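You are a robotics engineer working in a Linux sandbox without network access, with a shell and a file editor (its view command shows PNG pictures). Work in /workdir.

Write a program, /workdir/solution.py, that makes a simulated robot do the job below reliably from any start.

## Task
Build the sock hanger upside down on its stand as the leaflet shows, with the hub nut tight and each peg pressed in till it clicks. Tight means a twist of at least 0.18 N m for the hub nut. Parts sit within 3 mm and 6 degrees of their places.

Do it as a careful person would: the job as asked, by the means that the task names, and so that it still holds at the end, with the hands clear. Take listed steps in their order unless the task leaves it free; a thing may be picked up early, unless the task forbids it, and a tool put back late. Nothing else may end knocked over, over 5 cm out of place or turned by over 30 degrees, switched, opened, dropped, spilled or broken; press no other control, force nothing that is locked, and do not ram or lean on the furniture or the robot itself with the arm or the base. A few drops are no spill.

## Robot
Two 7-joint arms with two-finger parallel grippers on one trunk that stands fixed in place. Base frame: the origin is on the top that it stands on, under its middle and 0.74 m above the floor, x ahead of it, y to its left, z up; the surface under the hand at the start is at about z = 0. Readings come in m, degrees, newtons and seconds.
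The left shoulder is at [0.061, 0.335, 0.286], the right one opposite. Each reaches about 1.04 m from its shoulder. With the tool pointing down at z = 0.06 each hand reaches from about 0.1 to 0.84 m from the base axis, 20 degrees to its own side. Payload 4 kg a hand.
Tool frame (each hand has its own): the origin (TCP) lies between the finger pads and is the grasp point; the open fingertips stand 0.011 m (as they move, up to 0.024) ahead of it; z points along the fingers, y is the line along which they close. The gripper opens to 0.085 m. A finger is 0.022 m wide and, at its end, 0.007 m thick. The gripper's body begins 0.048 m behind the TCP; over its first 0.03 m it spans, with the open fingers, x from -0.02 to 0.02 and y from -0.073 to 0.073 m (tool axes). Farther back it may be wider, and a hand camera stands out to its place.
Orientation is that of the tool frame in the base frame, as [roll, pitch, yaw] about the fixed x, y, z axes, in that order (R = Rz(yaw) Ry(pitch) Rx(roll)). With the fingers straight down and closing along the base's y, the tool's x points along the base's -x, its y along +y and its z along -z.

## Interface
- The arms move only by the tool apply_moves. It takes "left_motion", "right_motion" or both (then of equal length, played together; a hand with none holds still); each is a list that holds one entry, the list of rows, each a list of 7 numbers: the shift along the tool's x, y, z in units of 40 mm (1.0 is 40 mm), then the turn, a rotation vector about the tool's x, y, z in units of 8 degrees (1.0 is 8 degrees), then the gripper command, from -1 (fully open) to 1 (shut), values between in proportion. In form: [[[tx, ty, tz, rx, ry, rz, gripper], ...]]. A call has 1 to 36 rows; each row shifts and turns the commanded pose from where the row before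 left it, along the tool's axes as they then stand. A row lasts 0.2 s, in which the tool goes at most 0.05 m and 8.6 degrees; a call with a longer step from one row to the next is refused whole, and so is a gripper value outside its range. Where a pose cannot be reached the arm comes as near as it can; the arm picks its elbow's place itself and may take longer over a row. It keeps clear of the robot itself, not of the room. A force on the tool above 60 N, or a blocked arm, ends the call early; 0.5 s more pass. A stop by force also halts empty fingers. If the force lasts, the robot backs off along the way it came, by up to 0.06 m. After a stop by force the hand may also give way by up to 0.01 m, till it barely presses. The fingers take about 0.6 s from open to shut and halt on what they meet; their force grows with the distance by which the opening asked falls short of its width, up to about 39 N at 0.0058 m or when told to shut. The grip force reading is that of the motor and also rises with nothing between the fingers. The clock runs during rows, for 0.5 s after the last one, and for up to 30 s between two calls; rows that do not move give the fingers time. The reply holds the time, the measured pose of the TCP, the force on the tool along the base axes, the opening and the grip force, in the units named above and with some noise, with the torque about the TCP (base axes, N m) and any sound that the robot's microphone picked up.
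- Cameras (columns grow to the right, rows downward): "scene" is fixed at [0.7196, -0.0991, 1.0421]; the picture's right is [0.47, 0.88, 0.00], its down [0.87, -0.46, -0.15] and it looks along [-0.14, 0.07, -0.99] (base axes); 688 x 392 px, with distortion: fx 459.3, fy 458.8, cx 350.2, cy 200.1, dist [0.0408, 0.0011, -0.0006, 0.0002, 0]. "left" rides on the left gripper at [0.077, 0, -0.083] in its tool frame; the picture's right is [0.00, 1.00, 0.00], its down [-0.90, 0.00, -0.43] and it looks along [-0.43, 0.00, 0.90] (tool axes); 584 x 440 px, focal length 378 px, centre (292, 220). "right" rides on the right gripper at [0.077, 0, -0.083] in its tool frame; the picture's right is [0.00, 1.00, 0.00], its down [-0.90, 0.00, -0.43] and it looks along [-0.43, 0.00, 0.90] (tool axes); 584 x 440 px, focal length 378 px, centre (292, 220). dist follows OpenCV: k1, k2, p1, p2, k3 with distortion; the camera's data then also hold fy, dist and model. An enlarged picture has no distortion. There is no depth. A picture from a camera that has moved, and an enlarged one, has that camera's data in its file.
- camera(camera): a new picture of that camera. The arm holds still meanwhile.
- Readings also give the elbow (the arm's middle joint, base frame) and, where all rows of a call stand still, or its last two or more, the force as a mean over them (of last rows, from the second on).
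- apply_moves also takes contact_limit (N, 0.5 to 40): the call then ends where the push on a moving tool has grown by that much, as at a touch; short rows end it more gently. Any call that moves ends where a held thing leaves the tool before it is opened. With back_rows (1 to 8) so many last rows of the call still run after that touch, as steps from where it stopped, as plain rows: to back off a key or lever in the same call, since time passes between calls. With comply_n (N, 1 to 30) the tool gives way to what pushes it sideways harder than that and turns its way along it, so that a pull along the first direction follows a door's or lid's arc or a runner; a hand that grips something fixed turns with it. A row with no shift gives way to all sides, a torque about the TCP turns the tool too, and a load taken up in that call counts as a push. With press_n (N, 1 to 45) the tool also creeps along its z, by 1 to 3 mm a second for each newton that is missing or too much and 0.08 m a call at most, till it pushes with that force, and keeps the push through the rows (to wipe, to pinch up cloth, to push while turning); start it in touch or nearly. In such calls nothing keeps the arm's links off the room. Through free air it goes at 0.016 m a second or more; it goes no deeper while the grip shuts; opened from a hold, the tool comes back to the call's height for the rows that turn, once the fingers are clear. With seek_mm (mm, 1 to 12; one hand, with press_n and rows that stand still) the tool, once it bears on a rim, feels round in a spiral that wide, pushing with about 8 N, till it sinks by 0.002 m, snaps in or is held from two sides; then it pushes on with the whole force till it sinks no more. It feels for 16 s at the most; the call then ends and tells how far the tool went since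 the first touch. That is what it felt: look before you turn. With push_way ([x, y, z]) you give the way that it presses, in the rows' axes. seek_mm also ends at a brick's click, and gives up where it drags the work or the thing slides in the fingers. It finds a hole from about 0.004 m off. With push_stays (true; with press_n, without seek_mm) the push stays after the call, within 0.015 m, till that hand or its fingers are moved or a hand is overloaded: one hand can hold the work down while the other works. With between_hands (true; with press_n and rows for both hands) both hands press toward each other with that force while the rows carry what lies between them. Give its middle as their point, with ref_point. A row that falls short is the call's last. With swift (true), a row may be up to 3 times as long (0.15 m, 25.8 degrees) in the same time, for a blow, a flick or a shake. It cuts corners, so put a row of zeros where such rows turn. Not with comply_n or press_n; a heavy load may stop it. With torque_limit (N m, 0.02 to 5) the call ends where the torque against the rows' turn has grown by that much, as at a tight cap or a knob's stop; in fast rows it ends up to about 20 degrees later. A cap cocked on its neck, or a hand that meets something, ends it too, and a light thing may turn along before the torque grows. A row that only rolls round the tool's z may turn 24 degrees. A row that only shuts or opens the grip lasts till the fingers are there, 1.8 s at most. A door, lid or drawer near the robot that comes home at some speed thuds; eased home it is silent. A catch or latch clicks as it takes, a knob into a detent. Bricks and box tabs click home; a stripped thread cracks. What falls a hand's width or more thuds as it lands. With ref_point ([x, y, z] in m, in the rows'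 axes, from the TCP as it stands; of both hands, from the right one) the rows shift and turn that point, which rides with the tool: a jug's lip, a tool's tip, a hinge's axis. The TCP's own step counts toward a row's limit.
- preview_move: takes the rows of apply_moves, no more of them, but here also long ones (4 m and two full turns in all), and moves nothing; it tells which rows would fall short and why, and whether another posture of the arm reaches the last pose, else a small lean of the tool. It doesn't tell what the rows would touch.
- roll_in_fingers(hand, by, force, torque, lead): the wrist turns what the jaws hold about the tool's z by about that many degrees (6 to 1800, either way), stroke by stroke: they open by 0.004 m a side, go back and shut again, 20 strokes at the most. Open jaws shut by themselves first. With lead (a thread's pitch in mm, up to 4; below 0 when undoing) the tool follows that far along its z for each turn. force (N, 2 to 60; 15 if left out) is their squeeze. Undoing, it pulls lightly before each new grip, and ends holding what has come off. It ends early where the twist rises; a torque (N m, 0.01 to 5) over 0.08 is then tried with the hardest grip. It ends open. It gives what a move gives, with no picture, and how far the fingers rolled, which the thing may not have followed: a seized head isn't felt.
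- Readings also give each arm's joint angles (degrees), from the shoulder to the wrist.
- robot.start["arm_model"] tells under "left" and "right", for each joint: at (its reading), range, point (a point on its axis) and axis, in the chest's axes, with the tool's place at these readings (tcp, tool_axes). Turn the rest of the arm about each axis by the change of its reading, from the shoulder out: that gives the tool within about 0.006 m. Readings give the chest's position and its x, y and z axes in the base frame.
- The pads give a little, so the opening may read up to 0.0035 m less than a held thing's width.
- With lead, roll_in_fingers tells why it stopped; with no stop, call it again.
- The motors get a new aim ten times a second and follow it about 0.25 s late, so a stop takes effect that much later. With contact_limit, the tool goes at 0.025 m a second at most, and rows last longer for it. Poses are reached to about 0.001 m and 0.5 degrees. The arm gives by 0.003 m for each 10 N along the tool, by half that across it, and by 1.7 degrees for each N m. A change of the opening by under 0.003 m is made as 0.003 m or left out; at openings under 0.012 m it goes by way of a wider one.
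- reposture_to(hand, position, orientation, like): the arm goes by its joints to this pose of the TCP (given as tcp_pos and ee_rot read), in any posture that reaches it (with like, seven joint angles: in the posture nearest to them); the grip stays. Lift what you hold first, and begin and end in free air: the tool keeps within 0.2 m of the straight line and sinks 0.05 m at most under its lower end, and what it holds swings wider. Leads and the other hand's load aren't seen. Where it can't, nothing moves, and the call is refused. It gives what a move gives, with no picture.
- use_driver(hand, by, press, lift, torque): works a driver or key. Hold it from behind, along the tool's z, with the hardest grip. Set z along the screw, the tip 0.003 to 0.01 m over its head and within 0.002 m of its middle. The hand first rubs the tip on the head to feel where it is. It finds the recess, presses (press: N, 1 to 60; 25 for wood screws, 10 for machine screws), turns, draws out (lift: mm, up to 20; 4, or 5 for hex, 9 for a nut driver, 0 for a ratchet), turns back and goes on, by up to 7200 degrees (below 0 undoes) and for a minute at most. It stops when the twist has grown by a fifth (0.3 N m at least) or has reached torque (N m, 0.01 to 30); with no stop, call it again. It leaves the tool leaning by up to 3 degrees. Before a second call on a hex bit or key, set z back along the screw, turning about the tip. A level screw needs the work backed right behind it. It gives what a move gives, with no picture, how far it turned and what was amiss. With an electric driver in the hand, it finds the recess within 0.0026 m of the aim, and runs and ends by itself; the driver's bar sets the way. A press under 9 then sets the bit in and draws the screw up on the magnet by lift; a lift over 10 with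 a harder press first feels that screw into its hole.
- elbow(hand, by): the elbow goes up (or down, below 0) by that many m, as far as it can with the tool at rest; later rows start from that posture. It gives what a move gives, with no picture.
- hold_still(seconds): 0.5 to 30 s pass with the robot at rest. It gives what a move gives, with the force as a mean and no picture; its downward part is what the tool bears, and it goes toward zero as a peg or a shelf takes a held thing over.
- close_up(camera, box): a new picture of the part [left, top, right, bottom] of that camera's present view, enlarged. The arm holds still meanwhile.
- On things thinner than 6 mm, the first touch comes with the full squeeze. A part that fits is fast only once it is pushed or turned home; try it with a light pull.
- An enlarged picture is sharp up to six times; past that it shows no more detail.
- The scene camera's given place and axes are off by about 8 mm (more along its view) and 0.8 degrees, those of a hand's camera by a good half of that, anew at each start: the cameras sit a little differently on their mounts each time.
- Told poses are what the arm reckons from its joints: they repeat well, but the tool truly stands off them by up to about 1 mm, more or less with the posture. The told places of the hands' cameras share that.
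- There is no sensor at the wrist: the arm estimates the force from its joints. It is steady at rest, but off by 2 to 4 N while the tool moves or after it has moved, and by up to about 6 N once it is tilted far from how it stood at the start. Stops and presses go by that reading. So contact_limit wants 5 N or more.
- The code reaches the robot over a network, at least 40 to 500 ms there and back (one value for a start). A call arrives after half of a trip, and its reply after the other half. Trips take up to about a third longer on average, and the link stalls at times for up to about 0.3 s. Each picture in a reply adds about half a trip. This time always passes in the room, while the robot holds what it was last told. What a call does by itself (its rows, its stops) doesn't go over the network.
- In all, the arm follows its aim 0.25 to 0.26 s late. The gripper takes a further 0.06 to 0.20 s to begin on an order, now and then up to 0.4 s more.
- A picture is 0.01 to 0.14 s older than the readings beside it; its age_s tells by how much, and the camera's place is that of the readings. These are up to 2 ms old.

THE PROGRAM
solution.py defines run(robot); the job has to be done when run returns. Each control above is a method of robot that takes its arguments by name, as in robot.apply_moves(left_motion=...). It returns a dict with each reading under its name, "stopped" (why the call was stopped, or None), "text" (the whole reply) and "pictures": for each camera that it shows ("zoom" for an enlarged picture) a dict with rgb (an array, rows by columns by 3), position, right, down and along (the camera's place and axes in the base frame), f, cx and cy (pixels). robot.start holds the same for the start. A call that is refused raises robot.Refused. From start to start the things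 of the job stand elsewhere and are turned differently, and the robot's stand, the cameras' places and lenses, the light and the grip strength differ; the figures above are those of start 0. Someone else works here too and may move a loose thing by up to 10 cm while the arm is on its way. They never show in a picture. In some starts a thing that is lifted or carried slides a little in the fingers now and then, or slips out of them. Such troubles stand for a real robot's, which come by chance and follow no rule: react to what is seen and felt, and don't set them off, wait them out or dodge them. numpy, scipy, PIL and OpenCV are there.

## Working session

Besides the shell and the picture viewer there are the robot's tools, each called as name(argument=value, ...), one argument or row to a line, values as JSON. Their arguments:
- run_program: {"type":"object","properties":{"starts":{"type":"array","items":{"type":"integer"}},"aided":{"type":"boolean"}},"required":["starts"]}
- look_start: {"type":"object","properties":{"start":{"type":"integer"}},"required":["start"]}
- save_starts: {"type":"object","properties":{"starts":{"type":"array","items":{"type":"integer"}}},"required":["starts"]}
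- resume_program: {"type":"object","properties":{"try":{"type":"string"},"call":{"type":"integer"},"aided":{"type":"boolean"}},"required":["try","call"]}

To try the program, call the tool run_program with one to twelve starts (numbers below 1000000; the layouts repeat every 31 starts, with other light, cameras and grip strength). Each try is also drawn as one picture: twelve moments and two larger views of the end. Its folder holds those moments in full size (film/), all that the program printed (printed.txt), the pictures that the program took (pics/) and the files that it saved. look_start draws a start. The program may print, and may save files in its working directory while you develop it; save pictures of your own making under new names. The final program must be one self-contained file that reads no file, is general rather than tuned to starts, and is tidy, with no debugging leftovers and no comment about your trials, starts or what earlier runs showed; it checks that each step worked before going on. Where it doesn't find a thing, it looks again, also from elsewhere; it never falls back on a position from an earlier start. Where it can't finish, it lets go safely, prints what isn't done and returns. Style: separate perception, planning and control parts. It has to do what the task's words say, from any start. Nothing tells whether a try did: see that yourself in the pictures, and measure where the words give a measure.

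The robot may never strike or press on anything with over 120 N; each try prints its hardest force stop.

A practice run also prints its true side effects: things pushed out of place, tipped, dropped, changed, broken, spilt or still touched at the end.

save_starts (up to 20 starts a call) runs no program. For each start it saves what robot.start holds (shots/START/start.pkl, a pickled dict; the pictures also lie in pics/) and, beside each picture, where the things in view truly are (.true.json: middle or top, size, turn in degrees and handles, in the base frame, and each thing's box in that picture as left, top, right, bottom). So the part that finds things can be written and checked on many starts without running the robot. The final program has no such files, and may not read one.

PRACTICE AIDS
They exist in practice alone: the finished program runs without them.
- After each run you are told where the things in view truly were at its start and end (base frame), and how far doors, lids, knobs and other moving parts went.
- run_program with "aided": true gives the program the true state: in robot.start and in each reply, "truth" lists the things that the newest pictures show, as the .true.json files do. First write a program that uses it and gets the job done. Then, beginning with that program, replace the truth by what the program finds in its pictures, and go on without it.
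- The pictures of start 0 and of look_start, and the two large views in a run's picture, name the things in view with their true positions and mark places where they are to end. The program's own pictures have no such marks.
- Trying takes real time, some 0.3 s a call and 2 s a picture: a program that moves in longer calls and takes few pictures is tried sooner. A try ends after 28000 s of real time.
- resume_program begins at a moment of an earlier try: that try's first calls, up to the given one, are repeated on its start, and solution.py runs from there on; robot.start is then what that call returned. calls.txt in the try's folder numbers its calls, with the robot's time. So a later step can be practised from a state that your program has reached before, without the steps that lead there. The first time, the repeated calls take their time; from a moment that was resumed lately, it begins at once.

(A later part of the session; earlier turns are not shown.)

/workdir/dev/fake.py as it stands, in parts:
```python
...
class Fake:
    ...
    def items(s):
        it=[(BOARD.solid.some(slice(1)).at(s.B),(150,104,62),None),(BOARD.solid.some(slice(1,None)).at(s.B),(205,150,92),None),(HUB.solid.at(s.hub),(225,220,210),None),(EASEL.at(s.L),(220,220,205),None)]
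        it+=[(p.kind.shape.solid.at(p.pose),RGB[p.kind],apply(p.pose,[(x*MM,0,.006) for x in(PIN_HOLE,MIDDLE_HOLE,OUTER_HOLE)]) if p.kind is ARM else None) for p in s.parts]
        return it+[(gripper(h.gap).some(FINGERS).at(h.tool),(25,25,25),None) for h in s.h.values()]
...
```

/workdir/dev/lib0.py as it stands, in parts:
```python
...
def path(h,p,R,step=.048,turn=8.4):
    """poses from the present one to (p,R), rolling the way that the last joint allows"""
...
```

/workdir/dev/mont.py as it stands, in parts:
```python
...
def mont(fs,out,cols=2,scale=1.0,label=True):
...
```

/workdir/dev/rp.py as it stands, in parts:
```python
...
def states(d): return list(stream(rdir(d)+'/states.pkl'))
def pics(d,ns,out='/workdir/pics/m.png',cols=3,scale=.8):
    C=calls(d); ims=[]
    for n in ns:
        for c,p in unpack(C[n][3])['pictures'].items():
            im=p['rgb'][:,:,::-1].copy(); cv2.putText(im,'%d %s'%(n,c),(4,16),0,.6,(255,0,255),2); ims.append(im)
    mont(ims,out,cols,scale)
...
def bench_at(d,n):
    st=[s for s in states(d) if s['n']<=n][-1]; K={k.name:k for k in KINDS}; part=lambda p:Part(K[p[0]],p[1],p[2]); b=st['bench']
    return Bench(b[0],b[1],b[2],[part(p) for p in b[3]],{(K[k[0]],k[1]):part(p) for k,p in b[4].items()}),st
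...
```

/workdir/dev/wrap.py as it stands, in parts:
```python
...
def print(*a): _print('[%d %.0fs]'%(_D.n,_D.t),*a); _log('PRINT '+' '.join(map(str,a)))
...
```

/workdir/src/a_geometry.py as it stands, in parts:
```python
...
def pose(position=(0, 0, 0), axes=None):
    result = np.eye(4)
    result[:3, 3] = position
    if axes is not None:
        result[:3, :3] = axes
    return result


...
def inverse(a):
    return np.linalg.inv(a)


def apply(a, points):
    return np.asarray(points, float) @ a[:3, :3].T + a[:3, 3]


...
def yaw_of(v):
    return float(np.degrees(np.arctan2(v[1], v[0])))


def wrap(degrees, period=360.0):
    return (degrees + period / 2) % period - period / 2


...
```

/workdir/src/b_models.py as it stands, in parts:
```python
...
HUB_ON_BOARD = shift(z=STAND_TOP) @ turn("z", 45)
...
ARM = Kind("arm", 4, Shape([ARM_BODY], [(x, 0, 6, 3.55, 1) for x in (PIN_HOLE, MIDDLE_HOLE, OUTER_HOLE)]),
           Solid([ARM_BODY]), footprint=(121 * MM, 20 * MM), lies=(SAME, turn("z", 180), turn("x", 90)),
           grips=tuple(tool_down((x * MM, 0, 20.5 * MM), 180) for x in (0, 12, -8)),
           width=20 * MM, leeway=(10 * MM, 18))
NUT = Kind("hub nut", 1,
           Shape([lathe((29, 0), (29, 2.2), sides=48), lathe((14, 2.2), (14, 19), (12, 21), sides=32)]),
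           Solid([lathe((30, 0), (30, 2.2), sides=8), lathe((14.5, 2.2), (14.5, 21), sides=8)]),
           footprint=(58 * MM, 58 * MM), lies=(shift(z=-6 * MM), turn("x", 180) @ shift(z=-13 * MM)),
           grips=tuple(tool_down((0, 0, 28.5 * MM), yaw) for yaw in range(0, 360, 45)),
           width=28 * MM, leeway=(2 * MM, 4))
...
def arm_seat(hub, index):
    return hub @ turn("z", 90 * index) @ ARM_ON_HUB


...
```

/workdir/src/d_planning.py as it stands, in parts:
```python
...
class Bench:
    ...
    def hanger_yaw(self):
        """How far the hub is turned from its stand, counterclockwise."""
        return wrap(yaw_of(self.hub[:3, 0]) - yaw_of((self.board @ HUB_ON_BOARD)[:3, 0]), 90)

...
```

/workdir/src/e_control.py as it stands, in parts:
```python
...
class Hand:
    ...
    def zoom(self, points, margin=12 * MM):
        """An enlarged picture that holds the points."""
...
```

```bash
cd /workdir; ls runs/013_start0/pics | head -40; cat dev/rp.py
```

```text
000_left.json
000_left.png
000_right.json
000_right.png
000_scene.json
000_scene.png
007_scene.json
007_scene.png
009_right.json
009_right.png
012_right.json
012_right.png
014_right.json
014_right.png
016_right.json
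016_right.png
019_zoom.json
019_zoom.png
022_zoom.json
022_zoom.png
024_zoom.json
024_zoom.png
026_zoom.json
026_zoom.png
029_zoom.json
029_zoom.png
031_zoom.json
031_zoom.png
033_zoom.json
033_zoom.png
035_zoom.json
035_zoom.png
038_zoom.json
038_zoom.png
041_zoom.json
041_zoom.png
"""helpers to look at a recorded try"""
import core
from core import *
exec(compile(open('/workdir/dev/wrap.py').read(),'wrap','exec'),core.__dict__) if os.environ.get('WRAP') else None
def rdir(d): return glob.glob('/workdir/runs/'+d+'*')[0] if not os.path.isdir('/workdir/runs/'+d) else '/workdir/runs/'+d
def stream(path):
    with open(path,'rb') as f:
        while True:
            try: yield pickle.load(f)
            except EOFError: return
def unpack(r):
    r=dict(r); r['pictures']={c:dict(p,rgb=cv2.imdecode(p['rgb'],-1)) for c,p in r.get('pictures',{}).items()}; return r
def calls(d): return {c[0]:c for c in stream(rdir(d)+'/calls.pkl')}
def states(d): return list(stream(rdir(d)+'/states.pkl'))
def pics(d,ns,out='/workdir/pics/m.png',cols=3,scale=.8):
    C=calls(d); ims=[]
    for n in ns:
        for c,p in unpack(C[n][3])['pictures'].items():
            im=p['rgb'][:,:,::-1].copy(); cv2.putText(im,'%d %s'%(n,c),(4,16),0,.6,(255,0,255),2); ims.append(im)
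    mont(ims,out,cols,scale)
class Done(BaseException): pass
class Replay:
    """feeds the recorded replies back"""
    class Refused(Exception): pass
    def __init__(s,d,until=10**6):
        s.C=calls(d); s.start=unpack(s.C[0][3]); s.n=0; s.until=until
    def __getattr__(s,name):
        def call(**k):
            s.n+=1
            if s.n>s.until or s.n not in s.C: raise Done
            n,nm,kk,r=s.C[s.n]
            if nm!=name: print('diverged at',n,nm,name); raise Done
            if isinstance(r,str): raise s.Refused(r)
            return unpack(r)
        return call
def bench_at(d,n):
    st=[s for s in states(d) if s['n']<=n][-1]; K={k.name:k for k in KINDS}; part=lambda p:Part(K[p[0]],p[1],p[2]); b=st['bench']
    return Bench(b[0],b[1],b[2],[part(p) for p in b[3]],{(K[k[0]],k[1]):part(p) for k,p in b[4].items()}),st
def view_at(C,n,st):
    side=C[n][2]['camera']; p=list(unpack(C[n][3])['pictures'].values())[0]
    if side=='scene': return View(p)
    m=max(k for k in C if k<=n and isinstance(C[k][3],dict) and side+'_finger_gap' in C[k][3])
    return View(p,st['hands'][side=='right'][0],min(C[m][3][side+'_finger_gap'],.085))
def f(T): return '<%.1f %.1f %.1f y%.1f t%.0f>'%(*(T[:3,3]*1000),yaw_of(T[:3,0] if abs(T[2,2])>.5 else T[:3,2]),min(angle_between(T[:3,2],UP),angle_between(T[:3,2],-UP)))
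if __name__=='__main__': pics(sys.argv[1],[int(a) for a in sys.argv[2:]],cols=3 if len(sys.argv)>6 else 2)
```

```bash
cd /workdir/dev; python -c "
from rp import *
pics('013_start0',[19,22,24,26,31,33,35,38],cols=4,scale=.75)"
```

```text
Traceback (most recent call last):
  File "<string>", line 3, in <module>
    pics('013_start0',[19,22,24,26,31,33,35,38],cols=4,scale=.75)
    ~~~~^^^^^^^^^^^^^^^^^^^^^^^^^^^^^^^^^^^^^^^^^^^^^^^^^^^^^^^^^
  File "/workdir/dev/rp.py", line 18, in pics
    for c,p in unpack(C[n][3])['pictures'].items():
                      ~^^^
KeyError: 35
```

View /workdir/pics/m.png

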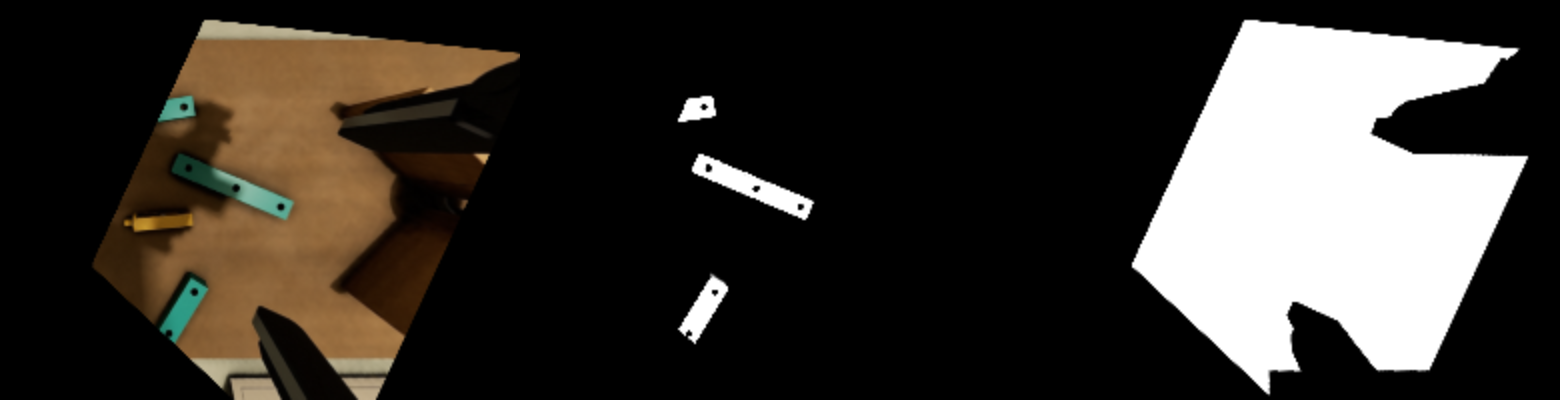

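```bash
cd /workdir/dev; python -c "
from rp import *
fs=sorted(glob.glob('/workdir/runs/013_start0/pics/*zoom.png'))
ims=[cv2.imread(f) for f in fs]
ims=[(255*(im/255.)**0.6).astype(np.uint8) for im in ims]
mont([ims[i] for i in (0,1,2,3,5,6,7,8)],'/workdir/pics/m.png',4,.75)"
```

```text
(no output)
```

View /workdir/pics/m.png

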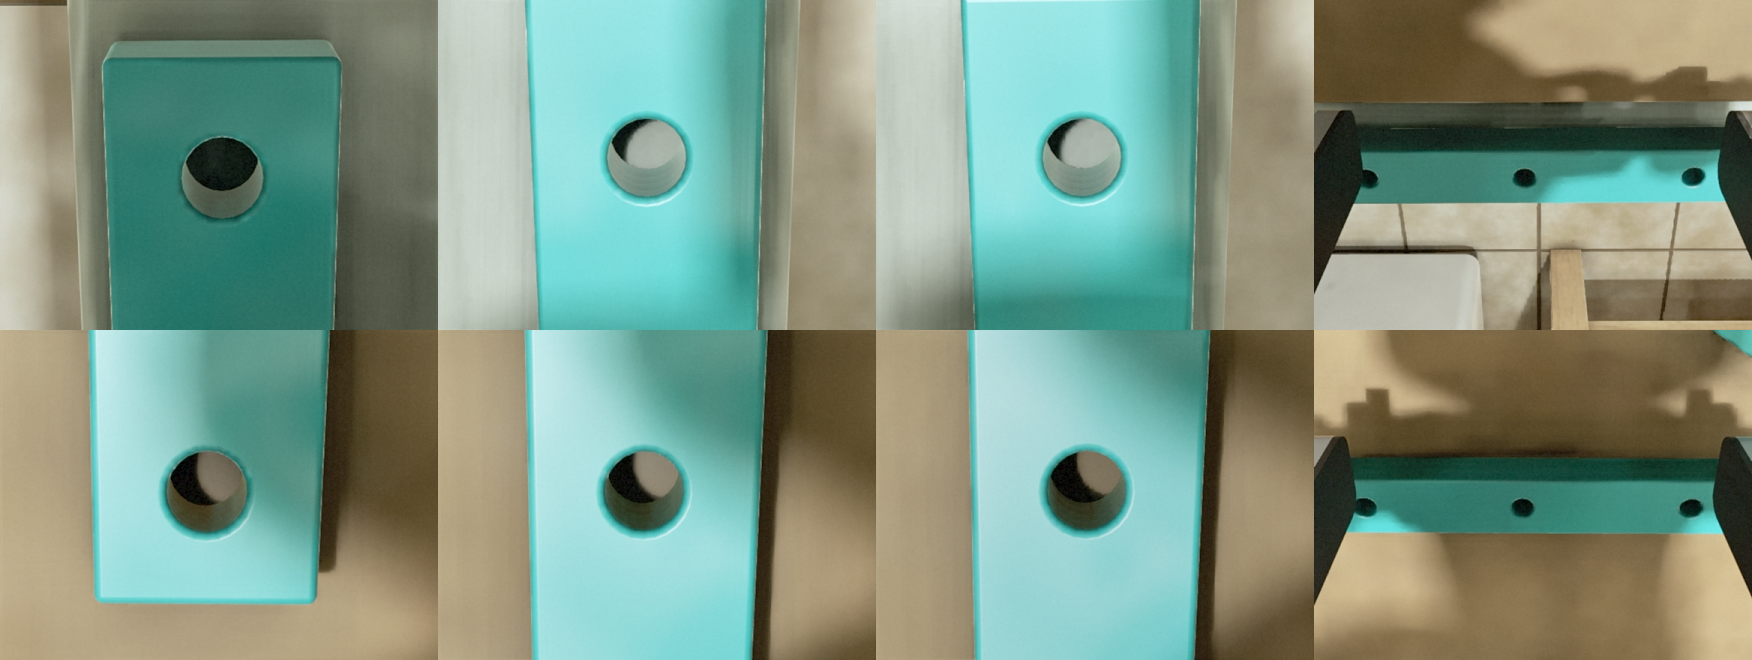

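```bash
cd /workdir/dev; cat > /tmp/yaws.py <<'E'
import sys
sys.path.insert(0,'/workdir/dev')
from rp import *
for d in sys.argv[1:]:
    print('==',d)
    last=None
    for st in states(d):
        b,_=bench_at(d,st['n'])
        stand=yaw_of((b.board@HUB_ON_BOARD)[:3,0])
        arms=[(k[1],wrap(yaw_of(p.pose[:3,0])-stand,90),np.round(apply(inverse(arm_seat(b.hub,k[1])),p.pose[:3,3])[:2]*1000,1).tolist()) for k,p in b.fitted.items() if k[0] is ARM]
        n=len(b.fitted)
        if n>6: break
        print(st['n'],'hub %.1f'%b.hanger_yaw(),np.round(apply(inverse(b.board),b.hub[:3,3])[:2]*1000,1),' '.join('%d:%.1f%s'%a for a in arms),'nut'*((NUT,0) in b.fitted))
E
python /tmp/yaws.py 012_start0 012_start2 012_start4 012_start11
```

```text
== 012_start0
5 hub 0.0 [0. 0.]  
14 hub 0.0 [-0.1  0. ]  
23 hub -0.1 [-0.1  0.1]  
44 hub -0.0 [0.4 0.4]  
55 hub -4.9 [0.3 0.2]  
72 hub -4.8 [-0.4 -1.2] 0:-4.5[-0.2, 0.4] 
92 hub -4.6 [-0.1  0.2] 0:-4.5[-1.1, -0.2] 1:-4.7[-0.5, 0.8] 
108 hub -4.8 [-1.   0.2] 0:-4.5[-0.3, -0.4] 1:-4.7[-1.0, 0.2] 2:-4.8[-0.8, 0.5] 
127 hub -3.9 [-0.8 -1.1] 0:-4.4[0.2, -1.4] 1:-4.7[-0.9, -1.3] 2:-4.8[-1.3, -0.6] 3:-4.2[0.2, -0.1] 
129 hub -4.2 [-0.3 -1.2] 0:-4.4[0.0, -0.3] 1:-4.7[-0.3, -0.0] 2:-4.8[-0.6, 0.2] 3:-4.2[0.5, 0.3] 
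147 hub -3.9 [-0.1 -0.6] 0:-4.5[0.0, -0.2] 1:-4.8[0.3, -0.4] 2:-4.9[-0.6, -0.8] 3:-4.3[-0.1, -0.2] nut
165 hub -3.9 [-0.1 -0.6] 0:-4.5[0.0, -0.2] 1:-4.8[0.3, -0.4] 2:-4.9[-0.6, -0.8] 3:-4.3[-0.1, -0.2] nut
176 hub 0.3 [-0.   0.7] 0:-0.7[0.3, -1.6] 1:-0.1[0.4, -0.6] 2:-0.1[0.2, -1.1] 3:-0.6[0.1, -1.1] nut
226 hub 1.0 [ 1.9 -0.3] 0:-0.0[0.3, -1.6] 1:0.5[0.4, -0.6] 2:0.6[0.2, -1.1] 3:0.1[0.1, -1.1] nut
== 012_start2
3 hub 0.0 [0. 0.]  
11 hub -0.0 [-0.  0.]  
20 hub 0.1 [-0.2  0. ]  
57 hub 0.1 [-0.4 -0.2]  
66 hub -4.8 [-0.3 -0.3]  
83 hub -5.3 [-0.4  0.4] 0:-5.3[0.0, 0.4] 
101 hub -5.0 [-0.2  0. ] 0:-5.3[0.1, -0.4] 1:-4.6[0.4, 0.5] 
120 hub -4.8 [-0.7  0.1] 0:-5.3[0.1, -0.6] 1:-4.7[0.5, 0.1] 2:-4.8[-0.3, 0.0] 
148 hub -3.6 [-1.  -0.7] 0:-6.2[0.8, -1.0] 1:-5.6[2.7, -3.2] 2:-5.7[-1.1, -4.9] 3:-3.2[0.1, 0.6] 
150 hub -3.4 [0.1 0.4] 0:-5.8[-0.4, -2.3] 1:-4.9[-0.3, -1.4] 2:-4.8[-0.5, -1.5] 3:-3.2[-0.6, -0.1] 
169 hub -3.9 [ 0.5 -0.4] 0:-5.8[0.2, -1.7] 1:-4.9[-0.4, -1.2] 2:-4.9[-1.0, -0.8] 3:-3.2[-0.5, 1.1] nut
189 hub -3.9 [ 0.5 -0.4] 0:-5.8[0.2, -1.7] 1:-4.9[-0.4, -1.2] 2:-4.9[-1.0, -0.8] 3:-3.2[-0.5, 1.1] nut
200 hub 0.3 [ 0.1 -0.9] 0:-1.0[-0.4, -1.6] 1:-0.6[-0.6, -2.2] 2:-1.4[-1.2, -2.2] 3:1.1[-0.9, 0.7] nut
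229 hub 1.2 [ 3.1 -1. ] 0:-0.1[-0.4, -1.6] 1:0.3[-0.6, -2.2] 2:-0.5[-1.2, -2.2] 3:2.0[-0.9, 0.7] nut
== 012_start4
3 hub 0.0 [0. 0.]  
11 hub 0.0 [-0.  -0.1]  
20 hub 0.0 [-0.1 -0.1]  
36 hub -0.1 [0.8 2.4]  
56 hub -4.9 [-0.4  0.6]  
77 hub -4.9 [-0.8 -0.4] 0:-5.1[-0.8, 0.9] 
97 hub -4.0 [-0.9  0. ] 0:-5.2[-0.9, -0.2] 1:-4.2[-0.2, -0.4] 
128 hub -4.2 [-0.   0.2] 0:-5.2[-1.5, -0.4] 1:-4.3[-0.5, 0.3] 2:-4.0[-0.9, 0.4] 
148 hub -5.0 [-0.4 -0.2] 0:-5.3[-1.1, 0.6] 1:-4.3[-0.5, 0.9] 2:-4.0[-1.3, 1.2] 3:-5.2[-0.0, 0.8] 
150 hub -2.7 [-0.4 -0.5] 0:-5.1[-0.4, -2.2] 1:-4.5[-0.1, -1.7] 2:-4.4[-0.9, -1.6] 3:-5.2[-0.5, -1.9] 
185 hub -2.9 [ 0.2 -0.5] 0:-5.0[-0.8, -1.3] 1:-4.4[0.5, -1.0] 2:-4.4[-0.5, -1.9] 3:-5.1[-1.0, -2.0] nut
204 hub -2.9 [ 0.2 -0.5] 0:-5.0[-0.8, -1.3] 1:-4.4[0.5, -1.0] 2:-4.4[-0.5, -1.9] 3:-5.1[-1.0, -2.0] nut
215 hub 0.4 [-0.3 -0.7] 0:-2.1[-0.3, -2.9] 1:-1.8[0.0, -2.4] 2:-0.7[-0.6, -2.2] 3:-1.3[-1.8, -2.5] nut
257 hub 0.5 [ 0.5 -1.5] 0:-2.0[-0.3, -2.9] 1:-1.6[0.0, -2.4] 2:-0.6[-0.6, -2.2] 3:-1.2[-1.8, -2.5] nut
== 012_start11
3 hub 0.0 [0. 0.]  
11 hub 0.0 [-0.1  0. ]  
20 hub -0.0 [-0.1 -0. ]  
43 hub -0.1 [-0.6  2. ]  
53 hub -5.0 [0.6 0.7]  
78 hub -5.0 [-0.2 -0.7] 0:-4.7[-0.6, 0.4] 
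114 hub -4.4 [-0.4 -0.4] 0:-4.7[-0.8, -0.6] 1:-4.3[-0.6, -0.5] 
132 hub -3.5 [-0.4  0.4] 0:-4.7[-0.8, -2.0] 1:-4.3[-0.9, -1.6] 2:-3.4[-0.7, -0.3] 
167 hub -5.0 [-0.4  0.1] 0:-4.7[-0.7, -0.0] 1:-4.3[-0.8, 0.2] 2:-3.4[-0.7, 1.5] 3:-5.1[0.5, -0.4] 
169 hub -3.6 [-0.4 -0.3] 0:-4.8[0.3, -1.3] 1:-4.5[-0.2, -1.3] 2:-3.5[-0.5, 0.4] 3:-5.2[0.6, -1.5] 
191 hub -4.1 [0.2 1. ] 0:-5.0[0.9, -0.7] 1:-4.7[0.0, -1.6] 2:-3.6[-1.1, 0.5] 3:-5.3[0.4, -0.5] nut
209 hub -4.1 [0.2 1. ] 0:-5.0[0.9, -0.7] 1:-4.7[0.0, -1.6] 2:-3.6[-1.1, 0.5] 3:-5.3[0.4, -0.5] nut
220 hub -0.1 [ 0.5 -0.1] 0:-0.9[1.4, -1.9] 1:-0.8[0.5, -2.4] 2:0.5[0.1, -0.2] 3:-1.4[0.6, -0.8] nut
266 hub 0.4 [-0.4 -1.4] 0:-0.4[1.4, -1.9] 1:-0.2[0.5, -2.4] 2:1.0[0.1, -0.2] 3:-0.9[0.6, -0.8] nut
```

```bash
cd /workdir; dev/tr 012_start11 78 170 190 | grep -v '# close_up\|# camera' | cut -c1-190
```

```text
 78 139.2 fit_pose -> (<458.7 44.3 81.3 y130.4 t0>, 0.963)
 78 139.2 lay_arm -> True
 78 139.2 PRINT Fitted arm 1 of 4.
 78 139.2 fit (arm, 1)
 78 139.2 inspect (right, arm<519.6 -218.2 19.4 y-65.5 t3> s0.94)
 79 141.7 # R mv7 +2.5s <519.7 -219.1 138.7 y-65.4 t0> g85.2 F[0, 0, -1] q2=38 q7=-52 ez0.62 
 80 141.7 fit_pose -> (<504.2 -9.8 -1.1 y90.1 t0>, 0.6851)
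 80 141.7 find_parts -> (arm<530.6 -241.8 17.9 y108.1 t0> s0.39, arm<508.5 -195.8 17.9 y108.1 t0> s0.56, arm<384.6 -274.0 17.9 y-149.9 t0> s0.48, yellow<482.4 -291.8 18.0 y-95.9 t87> s0.85)
 81 141.7 locate -> arm<588.3 -317.2 18.6 y-98.9 t5> s1.00
 81 141.7 locate -> arm<536.3 -259.4 17.3 y112.9 t3> s0.79
 81 141.7 locate -> arm<515.8 -210.2 18.2 y112.9 t5> s0.67
 81 141.7 locate -> yellow<484.9 -292.4 18.1 y-92.7 t87> s0.89
 81 141.7 inspect -> arm<536.3 -259.4 17.3 y112.9 t3> s0.79
 81 141.7 pick (right, arm<536.3 -259.4 17.3 y112.9 t3> s0.79)
 81 141.7 plan_grasp -> Grasp(<535.5 -259.8 38.3 y-67.1 t3> o34 w20 c0.2)
 81 141.7 approach (right, arm<536.3 -259.4 17.3 y112.9 t3> s0.79, <535.5 -259.8 38.3 y-67.1 t3>, 0.034)
 82 146.5 # R mv3 +4.8s <534.2 -260.1 66.0 y-67.1 t3> g34.3 F[-1, -1, -1] q2=44 q7=-41 ez0.59 
 83 146.5 fit_pose -> (<536.2 -259.5 17.3 y112.8 t3>, 0.618)
 84 148.0 # R mv2 +1.5s <534.7 -260.3 54.8 y-67.1 t3> g34.3 F[0, -1, 0] q2=45 q7=-40 ez0.58 
 84 148.0 approach -> <535.4 -259.8 38.3 y-67.2 t3>
 85 149.6 # R mv2 cl=6 +1.6s <534.9 -259.8 38.0 y-67.1 t3> g34.3 F[-1, -1, 1] q2=46 q7=-39 ez0.57 
 85 149.6 feel -> -0.0002958
 86 150.8 # R mv1 +1.2s <534.9 -259.7 38.1 y-67.1 t3> g20.4 F[-1, -1, 1] q2=46 q7=-39 ez0.57 
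 86 150.8 shut_on -> True
 87 151.9 # R mv2 +1.1s <533.7 -260.6 65.6 y-67.1 t3> g20.4 F[-1, -1, 0] q2=43 q7=-41 ez0.59 
 87 151.9 line_up (right, 1)
 88 156.1 # R mv17 +4.2s <450.0 -56.2 131.8 y40.2 t0> g20.4 F[0, -1, 0] q2=34 q7=16 ez0.64 
 89 156.1 fit_load -> (Load(arm [-1.5, -0.3, 21.7, -0.2, 179.4, -0.1] w20), 0.5721)
 89 156.1 fit_pose -> (<504.3 -9.7 75.0 y130.5 t0>, 0.765)
 89 156.1 fit_pose -> (<504.4 -9.7 75.0 y129.8 t0>, 0.7697)
 89 156.1 fit_pose -> (<504.3 -9.7 75.0 y131.0 t0>, 0.8006)
 89 156.1 line_up -> <451.3 -56.2 102.7 y41.1 t1>
 89 156.1 lay_arm (right, 1, <451.3 -56.2 102.7 y41.1 t1>)
 90 158.8 # R mv2 +2.7s <451.0 -56.6 117.4 y41.2 t1> g20.4 F[-1, -1, 0] q2=35 q7=17 ez0.63 
 91 159.8 # R mv2 +1.0s <451.0 -56.4 117.8 y41.2 t0> g20.4 F[-2, 0, 0] q2=35 q7=17 ez0.63 
 92 161.6 # R mv2 cl=6 +1.8s <451.5 -55.6 102.0 y41.2 t0> g20.1 F[0, -1, 1] q2=36 q7=18 ez0.62 stopped=stopped in row 2 (right hand): the force on the tool changed by as much as was asked; t
 92 161.6 feel -> 0.001282
 93 162.9 # R mv1 +1.3s <451.5 -55.6 101.9 y41.2 t0> g34.0 F[0, -2, 0] q2=36 q7=18 ez0.62 
 94 164.0 # R mv2 +1.1s <451.0 -56.2 148.0 y41.1 t1> g34.0 F[-3, -1, -1] q2=32 q7=16 ez0.64 
 95 164.0 fit_pose -> (<449.8 -56.9 80.9 y-138.9 t0>, 0.2073)
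 95 164.0 PRINT Trying again: the arm does not lie true on its pin.
 95 164.0 fit (arm, 1)
 95 164.0 inspect (right, arm<588.3 -317.2 18.6 y-98.9 t5> s1.00)
 96 166.9 # R mv8 +2.9s <588.0 -318.1 138.5 y80.9 t0> g85.2 F[2, 0, 0] q2=38 q7=84 ez0.61 
 97 166.9 fit_pose -> (<504.2 -9.5 -1.3 y90.1 t0>, 0.9413)
 97 166.9 find_parts -> (arm<588.5 -317.4 17.7 y-101.9 t0> s0.80, yellow<480.2 -291.5 17.9 y-95.9 t87> s0.89)
 98 166.9 locate -> arm<588.3 -317.2 17.0 y-99.2 t0> s0.98
 98 166.9 inspect -> arm<588.3 -317.2 17.0 y-99.2 t0> s0.98
 98 166.9 pick (right, arm<588.3 -317.2 17.0 y-99.2 t0> s0.98)
 98 166.9 plan_grasp -> Grasp(<588.4 -317.2 38.0 y80.8 t0> o34 w20 c0.0)
 98 166.9 approach (right, arm<588.3 -317.2 17.0 y-99.2 t0> s0.98, <588.4 -317.2 38.0 y80.8 t0>, 0.034)
 99 169.9 # R mv3 +3.0s <588.3 -317.5 66.3 y80.8 t0> g34.0 F[-1, 0, 0] q2=45 q7=84 ez0.58 
100 169.9 fit_pose -> (<588.2 -317.1 17.0 y-99.2 t0>, 0.9418)
101 171.4 # R mv2 +1.5s <587.8 -317.2 54.8 y80.8 t0> g34.0 q2=46 q7=84 ez0.58 
102 172.5 # R mv2 +1.1s <589.5 -317.5 54.9 y80.8 t1> g34.0 F[-1, 0, -1] q2=46 q7=84 ez0.58 
103 173.6 # R mv2 +1.1s <588.6 -316.9 54.7 y80.8 t0> g34.0 F[0, -2, 0] q2=46 q7=84 ez0.58 
103 173.6 approach -> <588.4 -317.1 38.0 y80.8 t0>
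104 175.2 # R mv2 cl=6 +1.6s <588.5 -317.1 37.8 y80.8 t0> g34.0 F[0, -1, 2] q2=47 q7=84 ez0.57 
104 175.2 feel -> -0.0002328
105 176.3 # R mv1 +1.1s <588.5 -317.1 37.9 y80.8 t0> g20.1 F[0, -1, 2] q2=47 q7=84 ez0.57 
105 176.3 shut_on -> True
106 177.4 # R mv2 +1.1s <588.7 -316.4 66.2 y80.8 t0> g20.1 F[1, 0, -1] q2=45 q7=84 ez0.58 
106 177.4 line_up (right, 1)
107 180.3 # R mv11 +2.9s <450.7 -56.0 131.3 y41.1 t0> g20.1 F[-2, -1, 0] q2=34 q7=17 ez0.63 
108 180.3 fit_load -> (Load(arm [-0.7, 0.2, 20.8, 0.1, 179.8, 0.1] w20), 0.858)
108 180.3 fit_pose -> (<504.5 -9.9 75.0 y130.7 t0>, 0.7804)
108 180.3 fit_pose -> (<504.5 -9.8 75.0 y129.5 t0>, 0.7476)
108 180.3 fit_pose -> (<504.5 -9.8 75.0 y133.9 t0>, 0.5949)
108 180.3 line_up -> <450.5 -56.1 101.8 y40.6 t0>
108 180.3 lay_arm (right, 1, <450.5 -56.1 101.8 y40.6 t0>)
109 181.9 # R mv2 +1.6s <450.9 -55.8 116.6 y40.7 t0> g20.1 F[0, -2, 1] q2=35 q7=17 ez0.63 
110 183.2 # R mv2 cl=6 +1.3s <450.6 -55.7 109.9 y40.7 t0> g20.1 F[0, -2, -1] q2=36 q7=17 ez0.63 stopped=stopped in row 1 (right hand): the force on the tool changed by as much as was asked; 
111 184.6 # R mv2 cl=7 +1.4s <450.5 -55.5 102.0 y40.7 t0> g20.1 F[0, -1, 1] q2=36 q7=18 ez0.62 stopped=stopped in row 2 (right hand): the force on the tool changed by as much as was asked; t
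111 184.6 feel -> 0.002229
112 185.9 # R mv1 +1.3s <450.5 -55.6 102.0 y40.7 t0> g33.7 F[0, -1, 0] q2=36 q7=18 ez0.62 
113 187.1 # R mv2 +1.2s <450.2 -56.1 146.9 y40.7 t0> g33.7 F[0, -1, 0] q2=32 q7=16 ez0.64 
114 187.1 fit_pose -> (<450.3 -55.9 81.4 y-139.2 t0>, 0.9312)
114 187.1 lay_arm -> True
114 187.1 PRINT Fitted arm 2 of 4.
114 187.1 fit (arm, 2)
114 187.1 inspect (right, arm<370.7 -286.0 17.8 y-149.9 t0> s0.81)
115 189.6 # R mv7 +2.5s <370.3 -286.4 137.8 y30.1 t0> g85.2 F[1, 0, -1] q2=16 q7=34 ez0.69 
116 189.6 fit_pose -> (<504.6 -9.6 -1.2 y90.1 t0>, 0.9548)
116 189.6 find_parts -> (arm<371.1 -285.8 17.8 y-149.9 t0> s0.85, yellow<486.9 -311.7 17.9 y96.1 t87> s0.41)
117 189.6 locate -> yellow<484.5 -291.8 19.3 y-90.6 t86> s0.91
117 189.6 locate -> arm<374.5 -283.6 17.2 y-148.3 t1> s0.97
117 189.6 inspect -> arm<374.5 -283.6 17.2 y-148.3 t1> s0.97
117 189.6 pick (right, arm<374.5 -283.6 17.2 y-148.3 t1> s0.97)
117 189.6 plan_grasp -> Grasp(<374.7 -283.7 38.2 y31.7 t1> o34 w20 c0.7)
117 189.6 approach (right, arm<374.5 -283.6 17.2 y-148.3 t1> s0.97, <374.7 -283.7 38.2 y31.7 t1>, 0.034)
118 192.3 # R mv3 +2.7s <375.5 -284.5 65.9 y31.5 t1> g33.7 F[1, 0, 0] q2=27 q7=43 ez0.66 
119 192.3 fit_pose -> (<374.1 -283.6 17.2 y-148.3 t1>, 0.9524)
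120 193.7 # R mv2 +1.4s <374.4 -284.0 55.1 y31.9 t1> g33.7 F[-1, -3, 0] q2=29 q7=44 ez0.65 
120 193.7 approach -> <374.3 -283.8 38.2 y31.7 t1>
121 195.3 # R mv2 cl=6 +1.6s <374.4 -284.5 37.7 y31.9 t1> g33.7 F[-2, -1, 1] q2=32 q7=46 ez0.64 
121 195.3 feel -> -0.0005068
122 196.6 # R mv1 +1.3s <374.5 -284.4 37.8 y31.9 t1> g20.1 F[-1, -1, 1] q2=32 q7=46 ez0.64 
122 196.6 shut_on -> True
123 197.7 # R mv2 +1.1s <375.0 -284.2 65.9 y31.9 t1> g20.1 F[0, -1, -2] q2=27 q7=43 ez0.66 
123 197.7 line_up (right, 2)
124 201.6 # R mv16 +3.9s <550.7 -64.5 131.3 y130.5 t0> g20.1 F[-2, -1, 0] q2=43 q7=100 ez0.59 
125 201.6 fit_load -> (Load(arm [-0.0, -0.4, 20.4, 0.2, -179.9, 0.2] w20), 0.8646)
125 201.6 fit_pose -> (<504.3 -10.1 75.0 y131.6 t0>, 0.8621)
125 201.6 fit_pose -> (<504.2 -10.0 75.0 y126.9 t0>, 0.5732)
125 201.6 fit_pose -> (<504.3 -10.1 75.0 y131.9 t0>, 0.845)
125 201.6 line_up -> <552.2 -63.4 101.5 y131.7 t0>
125 201.6 lay_arm (right, 2, <552.2 -63.4 101.5 y131.7 t0>)
126 203.2 # R mv2 +1.6s <551.3 -63.1 116.4 y131.8 t0> g20.1 F[-1, -2, 0] q2=44 q7=101 ez0.59 
127 204.2 # R mv2 +1.0s <552.2 -64.0 116.5 y131.8 t0> g20.1 F[0, 1, 0] q2=44 q7=101 ez0.59 
128 205.4 # R mv2 +1.2s <553.0 -63.3 116.1 y131.8 t0> g20.1 F[-1, -1, -1] q2=44 q7=101 ez0.59 
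129 207.2 # R mv2 cl=6 +1.8s <552.1 -63.3 102.1 y131.7 t0> g20.1 F[0, -1, 1] q2=45 q7=100 ez0.58 stopped=stopped in row 2 (right hand): the force on the tool changed by as much as was asked;
129 207.2 feel -> 0.002626
130 208.3 # R mv1 +1.1s <552.1 -63.3 101.9 y131.7 t0> g33.7 F[0, -1, 1] q2=45 q7=100 ez0.58 
131 209.4 # R mv2 +1.1s <552.1 -63.0 147.0 y131.7 t0> g33.7 F[-1, 1, 0] q2=42 q7=100 ez0.60 
132 209.4 fit_pose -> (<551.2 -63.4 81.6 y-48.3 t0>, 0.9418)
132 209.4 lay_arm -> True
132 209.4 PRINT Fitted arm 3 of 4.
132 209.4 fit (arm, 3)
132 209.4 inspect (right, arm<449.8 -56.9 80.9 y-138.9 t0> s0.21)
133 212.9 # R mv12 +3.5s <449.6 -56.9 201.4 y41.2 t0> g85.2 F[0, -1, -2] q2=28 q7=15 ez0.66 
134 212.9 fit_pose -> (<504.7 -9.8 -1.2 y90.1 t0>, 0.891)
134 212.9 find_parts -> (arm<400.8 -63.9 17.8 y-125.9 t0> s0.80, yellow<485.0 -297.9 17.9 y90.1 t87> s0.85, yellow<423.3 37.6 17.9 y132.1 t87> s0.80)
135 212.9 locate -> arm<447.0 -60.1 70.0 y-139.4 t0> s1.00
135 212.9 locate -> arm<403.5 -62.8 18.4 y54.0 t3> s1.00
135 212.9 locate -> yellow<424.5 38.0 19.3 y131.7 t84> s0.92
135 212.9 inspect -> arm<447.0 -60.1 70.0 y-139.4 t0> s1.00
135 212.9 pick (right, arm<447.0 -60.1 70.0 y-139.4 t0> s1.00)
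135 212.9 plan_grasp -> None
135 212.9 plan_drag -> None
135 212.9 PRINT Trying again: the right hand finds no grasp on the arm.
135 212.9 fit (arm, 3)
135 212.9 inspect (right, arm<403.5 -62.8 18.4 y54.0 t3> s1.00)
136 217.8 # R mv3 +4.9s <403.0 -62.6 138.8 y54.1 t0> g85.2 F[1, -1, 0] q2=28 q7=24 ez0.66 
137 217.8 fit_pose -> (<504.5 -9.9 -1.2 y90.1 t0>, 0.9546)
137 217.8 find_parts -> (arm<400.5 -66.0 17.8 y-125.9 t0> s0.87, yellow<486.9 -281.9 17.9 y90.1 t87> s0.72, yellow<422.9 35.3 17.9 y138.1 t87> s0.48)
138 217.8 locate -> arm<443.6 -65.5 69.1 y-137.5 t4> s0.95
138 217.8 locate -> yellow<424.1 38.4 18.1 y132.2 t86> s0.96
138 217.8 locate -> arm<402.6 -62.7 17.4 y53.8 t1> s0.97
138 217.8 inspect -> arm<402.6 -62.7 17.4 y53.8 t1> s0.97
138 217.8 pick (right, arm<402.6 -62.7 17.4 y53.8 t1> s0.97)
138 217.8 plan_grasp -> Grasp(<368.2 -110.2 38.4 y53.7 t14> o34 w20 c13.4)
138 217.8 approach (right, arm<402.6 -62.7 17.4 y53.8 t1> s0.97, <368.2 -110.2 38.4 y53.7 t14>, 0.034)
139 223.3 # R mv8 +5.5s <364.1 -115.7 65.5 y53.6 t14> g34.3 F[0, -3, 0] q2=28 q7=49 ez0.66 
140 223.3 fit_pose -> (<402.6 -62.4 17.4 y53.9 t1>, 0.8732)
141 224.8 # R mv2 +1.5s <366.0 -113.3 54.7 y53.6 t14> g34.3 F[-1, -2, 1] q2=30 q7=49 ez0.65 
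141 224.8 approach -> <368.3 -110.0 38.3 y53.8 t14>
142 226.4 # R mv2 cl=6 +1.6s <368.2 -109.9 38.4 y53.6 t14> g34.3 F[-1, -2, 0] q2=33 q7=49 ez0.64 
142 226.4 feel -> 9.747e-05
143 227.5 # R mv1 +1.1s <368.2 -109.9 38.4 y53.6 t14> g20.1 F[-1, -2, 0] q2=33 q7=49 ez0.64 
143 227.5 shut_on -> True
144 228.6 # R mv2 +1.1s <364.3 -115.5 65.8 y53.6 t14> g20.1 F[-1, 0, -1] q2=28 q7=48 ez0.66 
144 228.6 hand_over (right, left)
144 228.6 plan_handover -> None
144 228.6 PRINT Trying again: the arm needs another grip.
144 228.6 put_aside (right)
144 228.6 plan_put_aside -> <563.1 -231.3 37.3 y45.0 t14>
145 232.7 # R mv14 +4.1s <563.5 -231.1 64.3 y45.1 t14> g20.1 F[-2, -1, 1] q2=39 q7=66 ez0.61 
146 234.8 # R mv2 cl=6 +2.1s <563.1 -231.5 38.2 y45.1 t14> g20.1 F[-1, -2, -1] q2=42 q7=67 ez0.60 stopped=stopped in row 1 (right hand): the force on the tool changed by as much as was asked
146 234.8 feel -> 0.01286
147 235.9 # R mv1 +1.1s <563.1 -231.4 38.0 y45.1 t14> g34.0 F[0, -2, -1] q2=42 q7=67 ez0.60 
148 237.0 # R mv2 +1.1s <558.6 -235.4 65.7 y45.2 t14> g34.0 F[1, -3, -1] q2=38 q7=66 ez0.62 
148 237.0 fit (arm, 3)
148 237.0 inspect (right, arm<604.6 -189.7 17.8 y45.1 t0> s1.00)
149 238.7 # R mv4 +1.7s <604.9 -189.1 138.1 y45.1 t0> g85.2 F[0, 0, -2] q2=43 q7=40 ez0.59 
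150 238.7 fit_pose -> (<504.5 -9.6 -1.2 y90.1 t0>, 0.8115)
150 238.7 find_parts -> (arm<602.6 -191.5 17.8 y-137.9 t0> s0.79, yellow<478.5 -297.7 17.9 y-95.9 t87> s0.84)
151 238.7 locate -> arm<605.0 -189.7 17.5 y45.0 t1> s1.00
151 238.7 inspect -> arm<605.0 -189.7 17.5 y45.0 t1> s1.00
151 238.7 pick (right, arm<605.0 -189.7 17.5 y45.0 t1> s1.00)
151 238.7 plan_grasp -> Grasp(<605.2 -189.6 38.5 y-135.0 t1> o34 w20 c1.5)
151 238.7 approach (right, arm<605.0 -189.7 17.5 y45.0 t1> s1.00, <605.2 -189.6 38.5 y-135.0 t1>, 0.034)
152 245.2 # R mv23 +6.5s <606.4 -189.4 66.9 y-135.0 t1> g34.3 F[-1, 0, -1] q2=58 q7=-116 ez0.50 
153 245.2 fit_pose -> (<604.8 -190.6 17.6 y45.0 t1>, 0.9392)
154 246.7 # R mv2 +1.5s <605.3 -191.0 56.0 y-135.0 t1> g34.3 F[0, 0, 1] q2=59 q7=-115 ez0.50 
155 247.8 # R mv2 +1.1s <604.8 -189.4 55.3 y-134.9 t1> g34.3 F[-1, 0, -1] q2=59 q7=-115 ez0.50 
156 248.9 # R mv2 +1.1s <605.7 -191.5 56.0 y-135.4 t1> g34.3 F[0, -2, -1] q2=59 q7=-115 ez0.50 
156 248.9 approach -> <605.0 -190.5 38.6 y-135.0 t1>
157 250.5 # R mv2 cl=6 +1.6s <605.4 -189.8 37.9 y-134.9 t1> g34.3 F[0, -1, 1] q2=60 q7=-114 ez0.49 
157 250.5 feel -> -0.000712
158 251.8 # R mv1 +1.3s <605.4 -189.8 38.1 y-134.9 t1> g20.1 F[0, -1, 1] q2=60 q7=-114 ez0.49 
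158 251.8 shut_on -> True
159 252.9 # R mv2 +1.1s <605.3 -189.8 66.4 y-134.9 t1> g20.1 F[-2, -1, 0] q2=59 q7=-115 ez0.50 
159 252.9 line_up (right, 3)
160 256.4 # R mv10 +3.5s <558.0 37.1 131.5 y-138.1 t0> g20.1 F[0, -2, 0] q2=60 q7=-148 ez0.49 
161 256.4 fit_load -> (Load(arm [0.7, -0.2, 20.9, 0.1, 179.7, 0.2] w20), 0.8491)
161 256.4 fit_pose -> (<504.3 -10.1 75.1 y130.6 t0>, 0.761)
161 256.4 fit_pose -> (<504.4 -10.0 75.0 y130.1 t0>, 0.7731)
161 256.4 fit_pose -> (<504.3 -10.1 75.1 y133.2 t0>, 0.7444)
161 256.4 line_up -> <559.8 36.8 101.9 y-140.0 t0>
161 256.4 lay_arm (right, 3, <559.8 36.8 101.9 y-140.0 t0>)
162 258.1 # R mv2 +1.7s <559.1 36.2 117.0 y-139.6 t0> g20.1 F[1, -1, 0] q2=61 q7=-149 ez0.49 
163 259.2 # R mv2 +1.1s <560.0 37.0 116.8 y-140.1 t1> g20.1 F[0, -3, 0] q2=61 q7=-150 ez0.48 
164 260.9 # R mv2 cl=6 +1.7s <560.0 36.9 102.5 y-140.1 t0> g20.1 F[0, -1, 1] q2=62 q7=-149 ez0.48 stopped=stopped in row 2 (right hand): the force on the tool changed by as much as was asked
164 260.9 feel -> 0.002582
165 263.0 # R mv1 +2.1s <559.5 37.8 102.2 y-140.1 t0> g33.7 F[1, -2, 0] q2=62 q7=-149 ez0.48 
166 264.1 # R mv2 +1.1s <559.1 37.2 147.2 y-140.1 t0> g33.7 F[2, 0, 0] q2=59 q7=-151 ez0.50 
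167 264.1 fit_pose -> (<559.8 36.2 81.6 y40.0 t0>, 0.9418)
167 264.1 lay_arm -> True
167 264.1 PRINT Fitted arm 4 of 4.
167 264.1 check_the_arms ()
168 268.8 # R mv18 +4.7s <504.3 -9.4 225.4 y-5.1 t0> g85.2 F[-1, -1, -1] q2=38 q7=-25 ez0.61 
169 268.8 fit_pose -> (<504.8 -10.0 75.0 y130.9 t0>, 0.7765)
169 268.8 fit_pose -> (<505.0 -9.9 75.1 y129.2 t0>, 0.6773)
169 268.8 fit_pose -> (<504.8 -10.0 75.0 y131.4 t0>, 0.7925)
169 268.8 fit_pose -> (<458.1 44.8 80.5 y130.3 t0>, 0.9088)
169 268.8 fit_pose -> (<450.3 -56.3 81.0 y-139.5 t0>, 0.9105)
169 268.8 fit_pose -> (<552.2 -63.1 81.5 y-48.4 t0>, 0.9373)
169 268.8 fit_pose -> (<560.0 36.7 80.8 y39.9 t1>, 0.9719)
169 268.8 check_the_arms -> True
169 268.8 fit (hub nut, 0)
170 272.3 # R mv10 +3.5s <448.4 -419.5 330.8 y-40.3 t0> g85.2 F[1, 0, 1] q2=16 q7=-13 ez0.69 
170 272.3 inspect (left, hub nut<630.3 102.2 11.8 y90.1 t0> s0.92)
```

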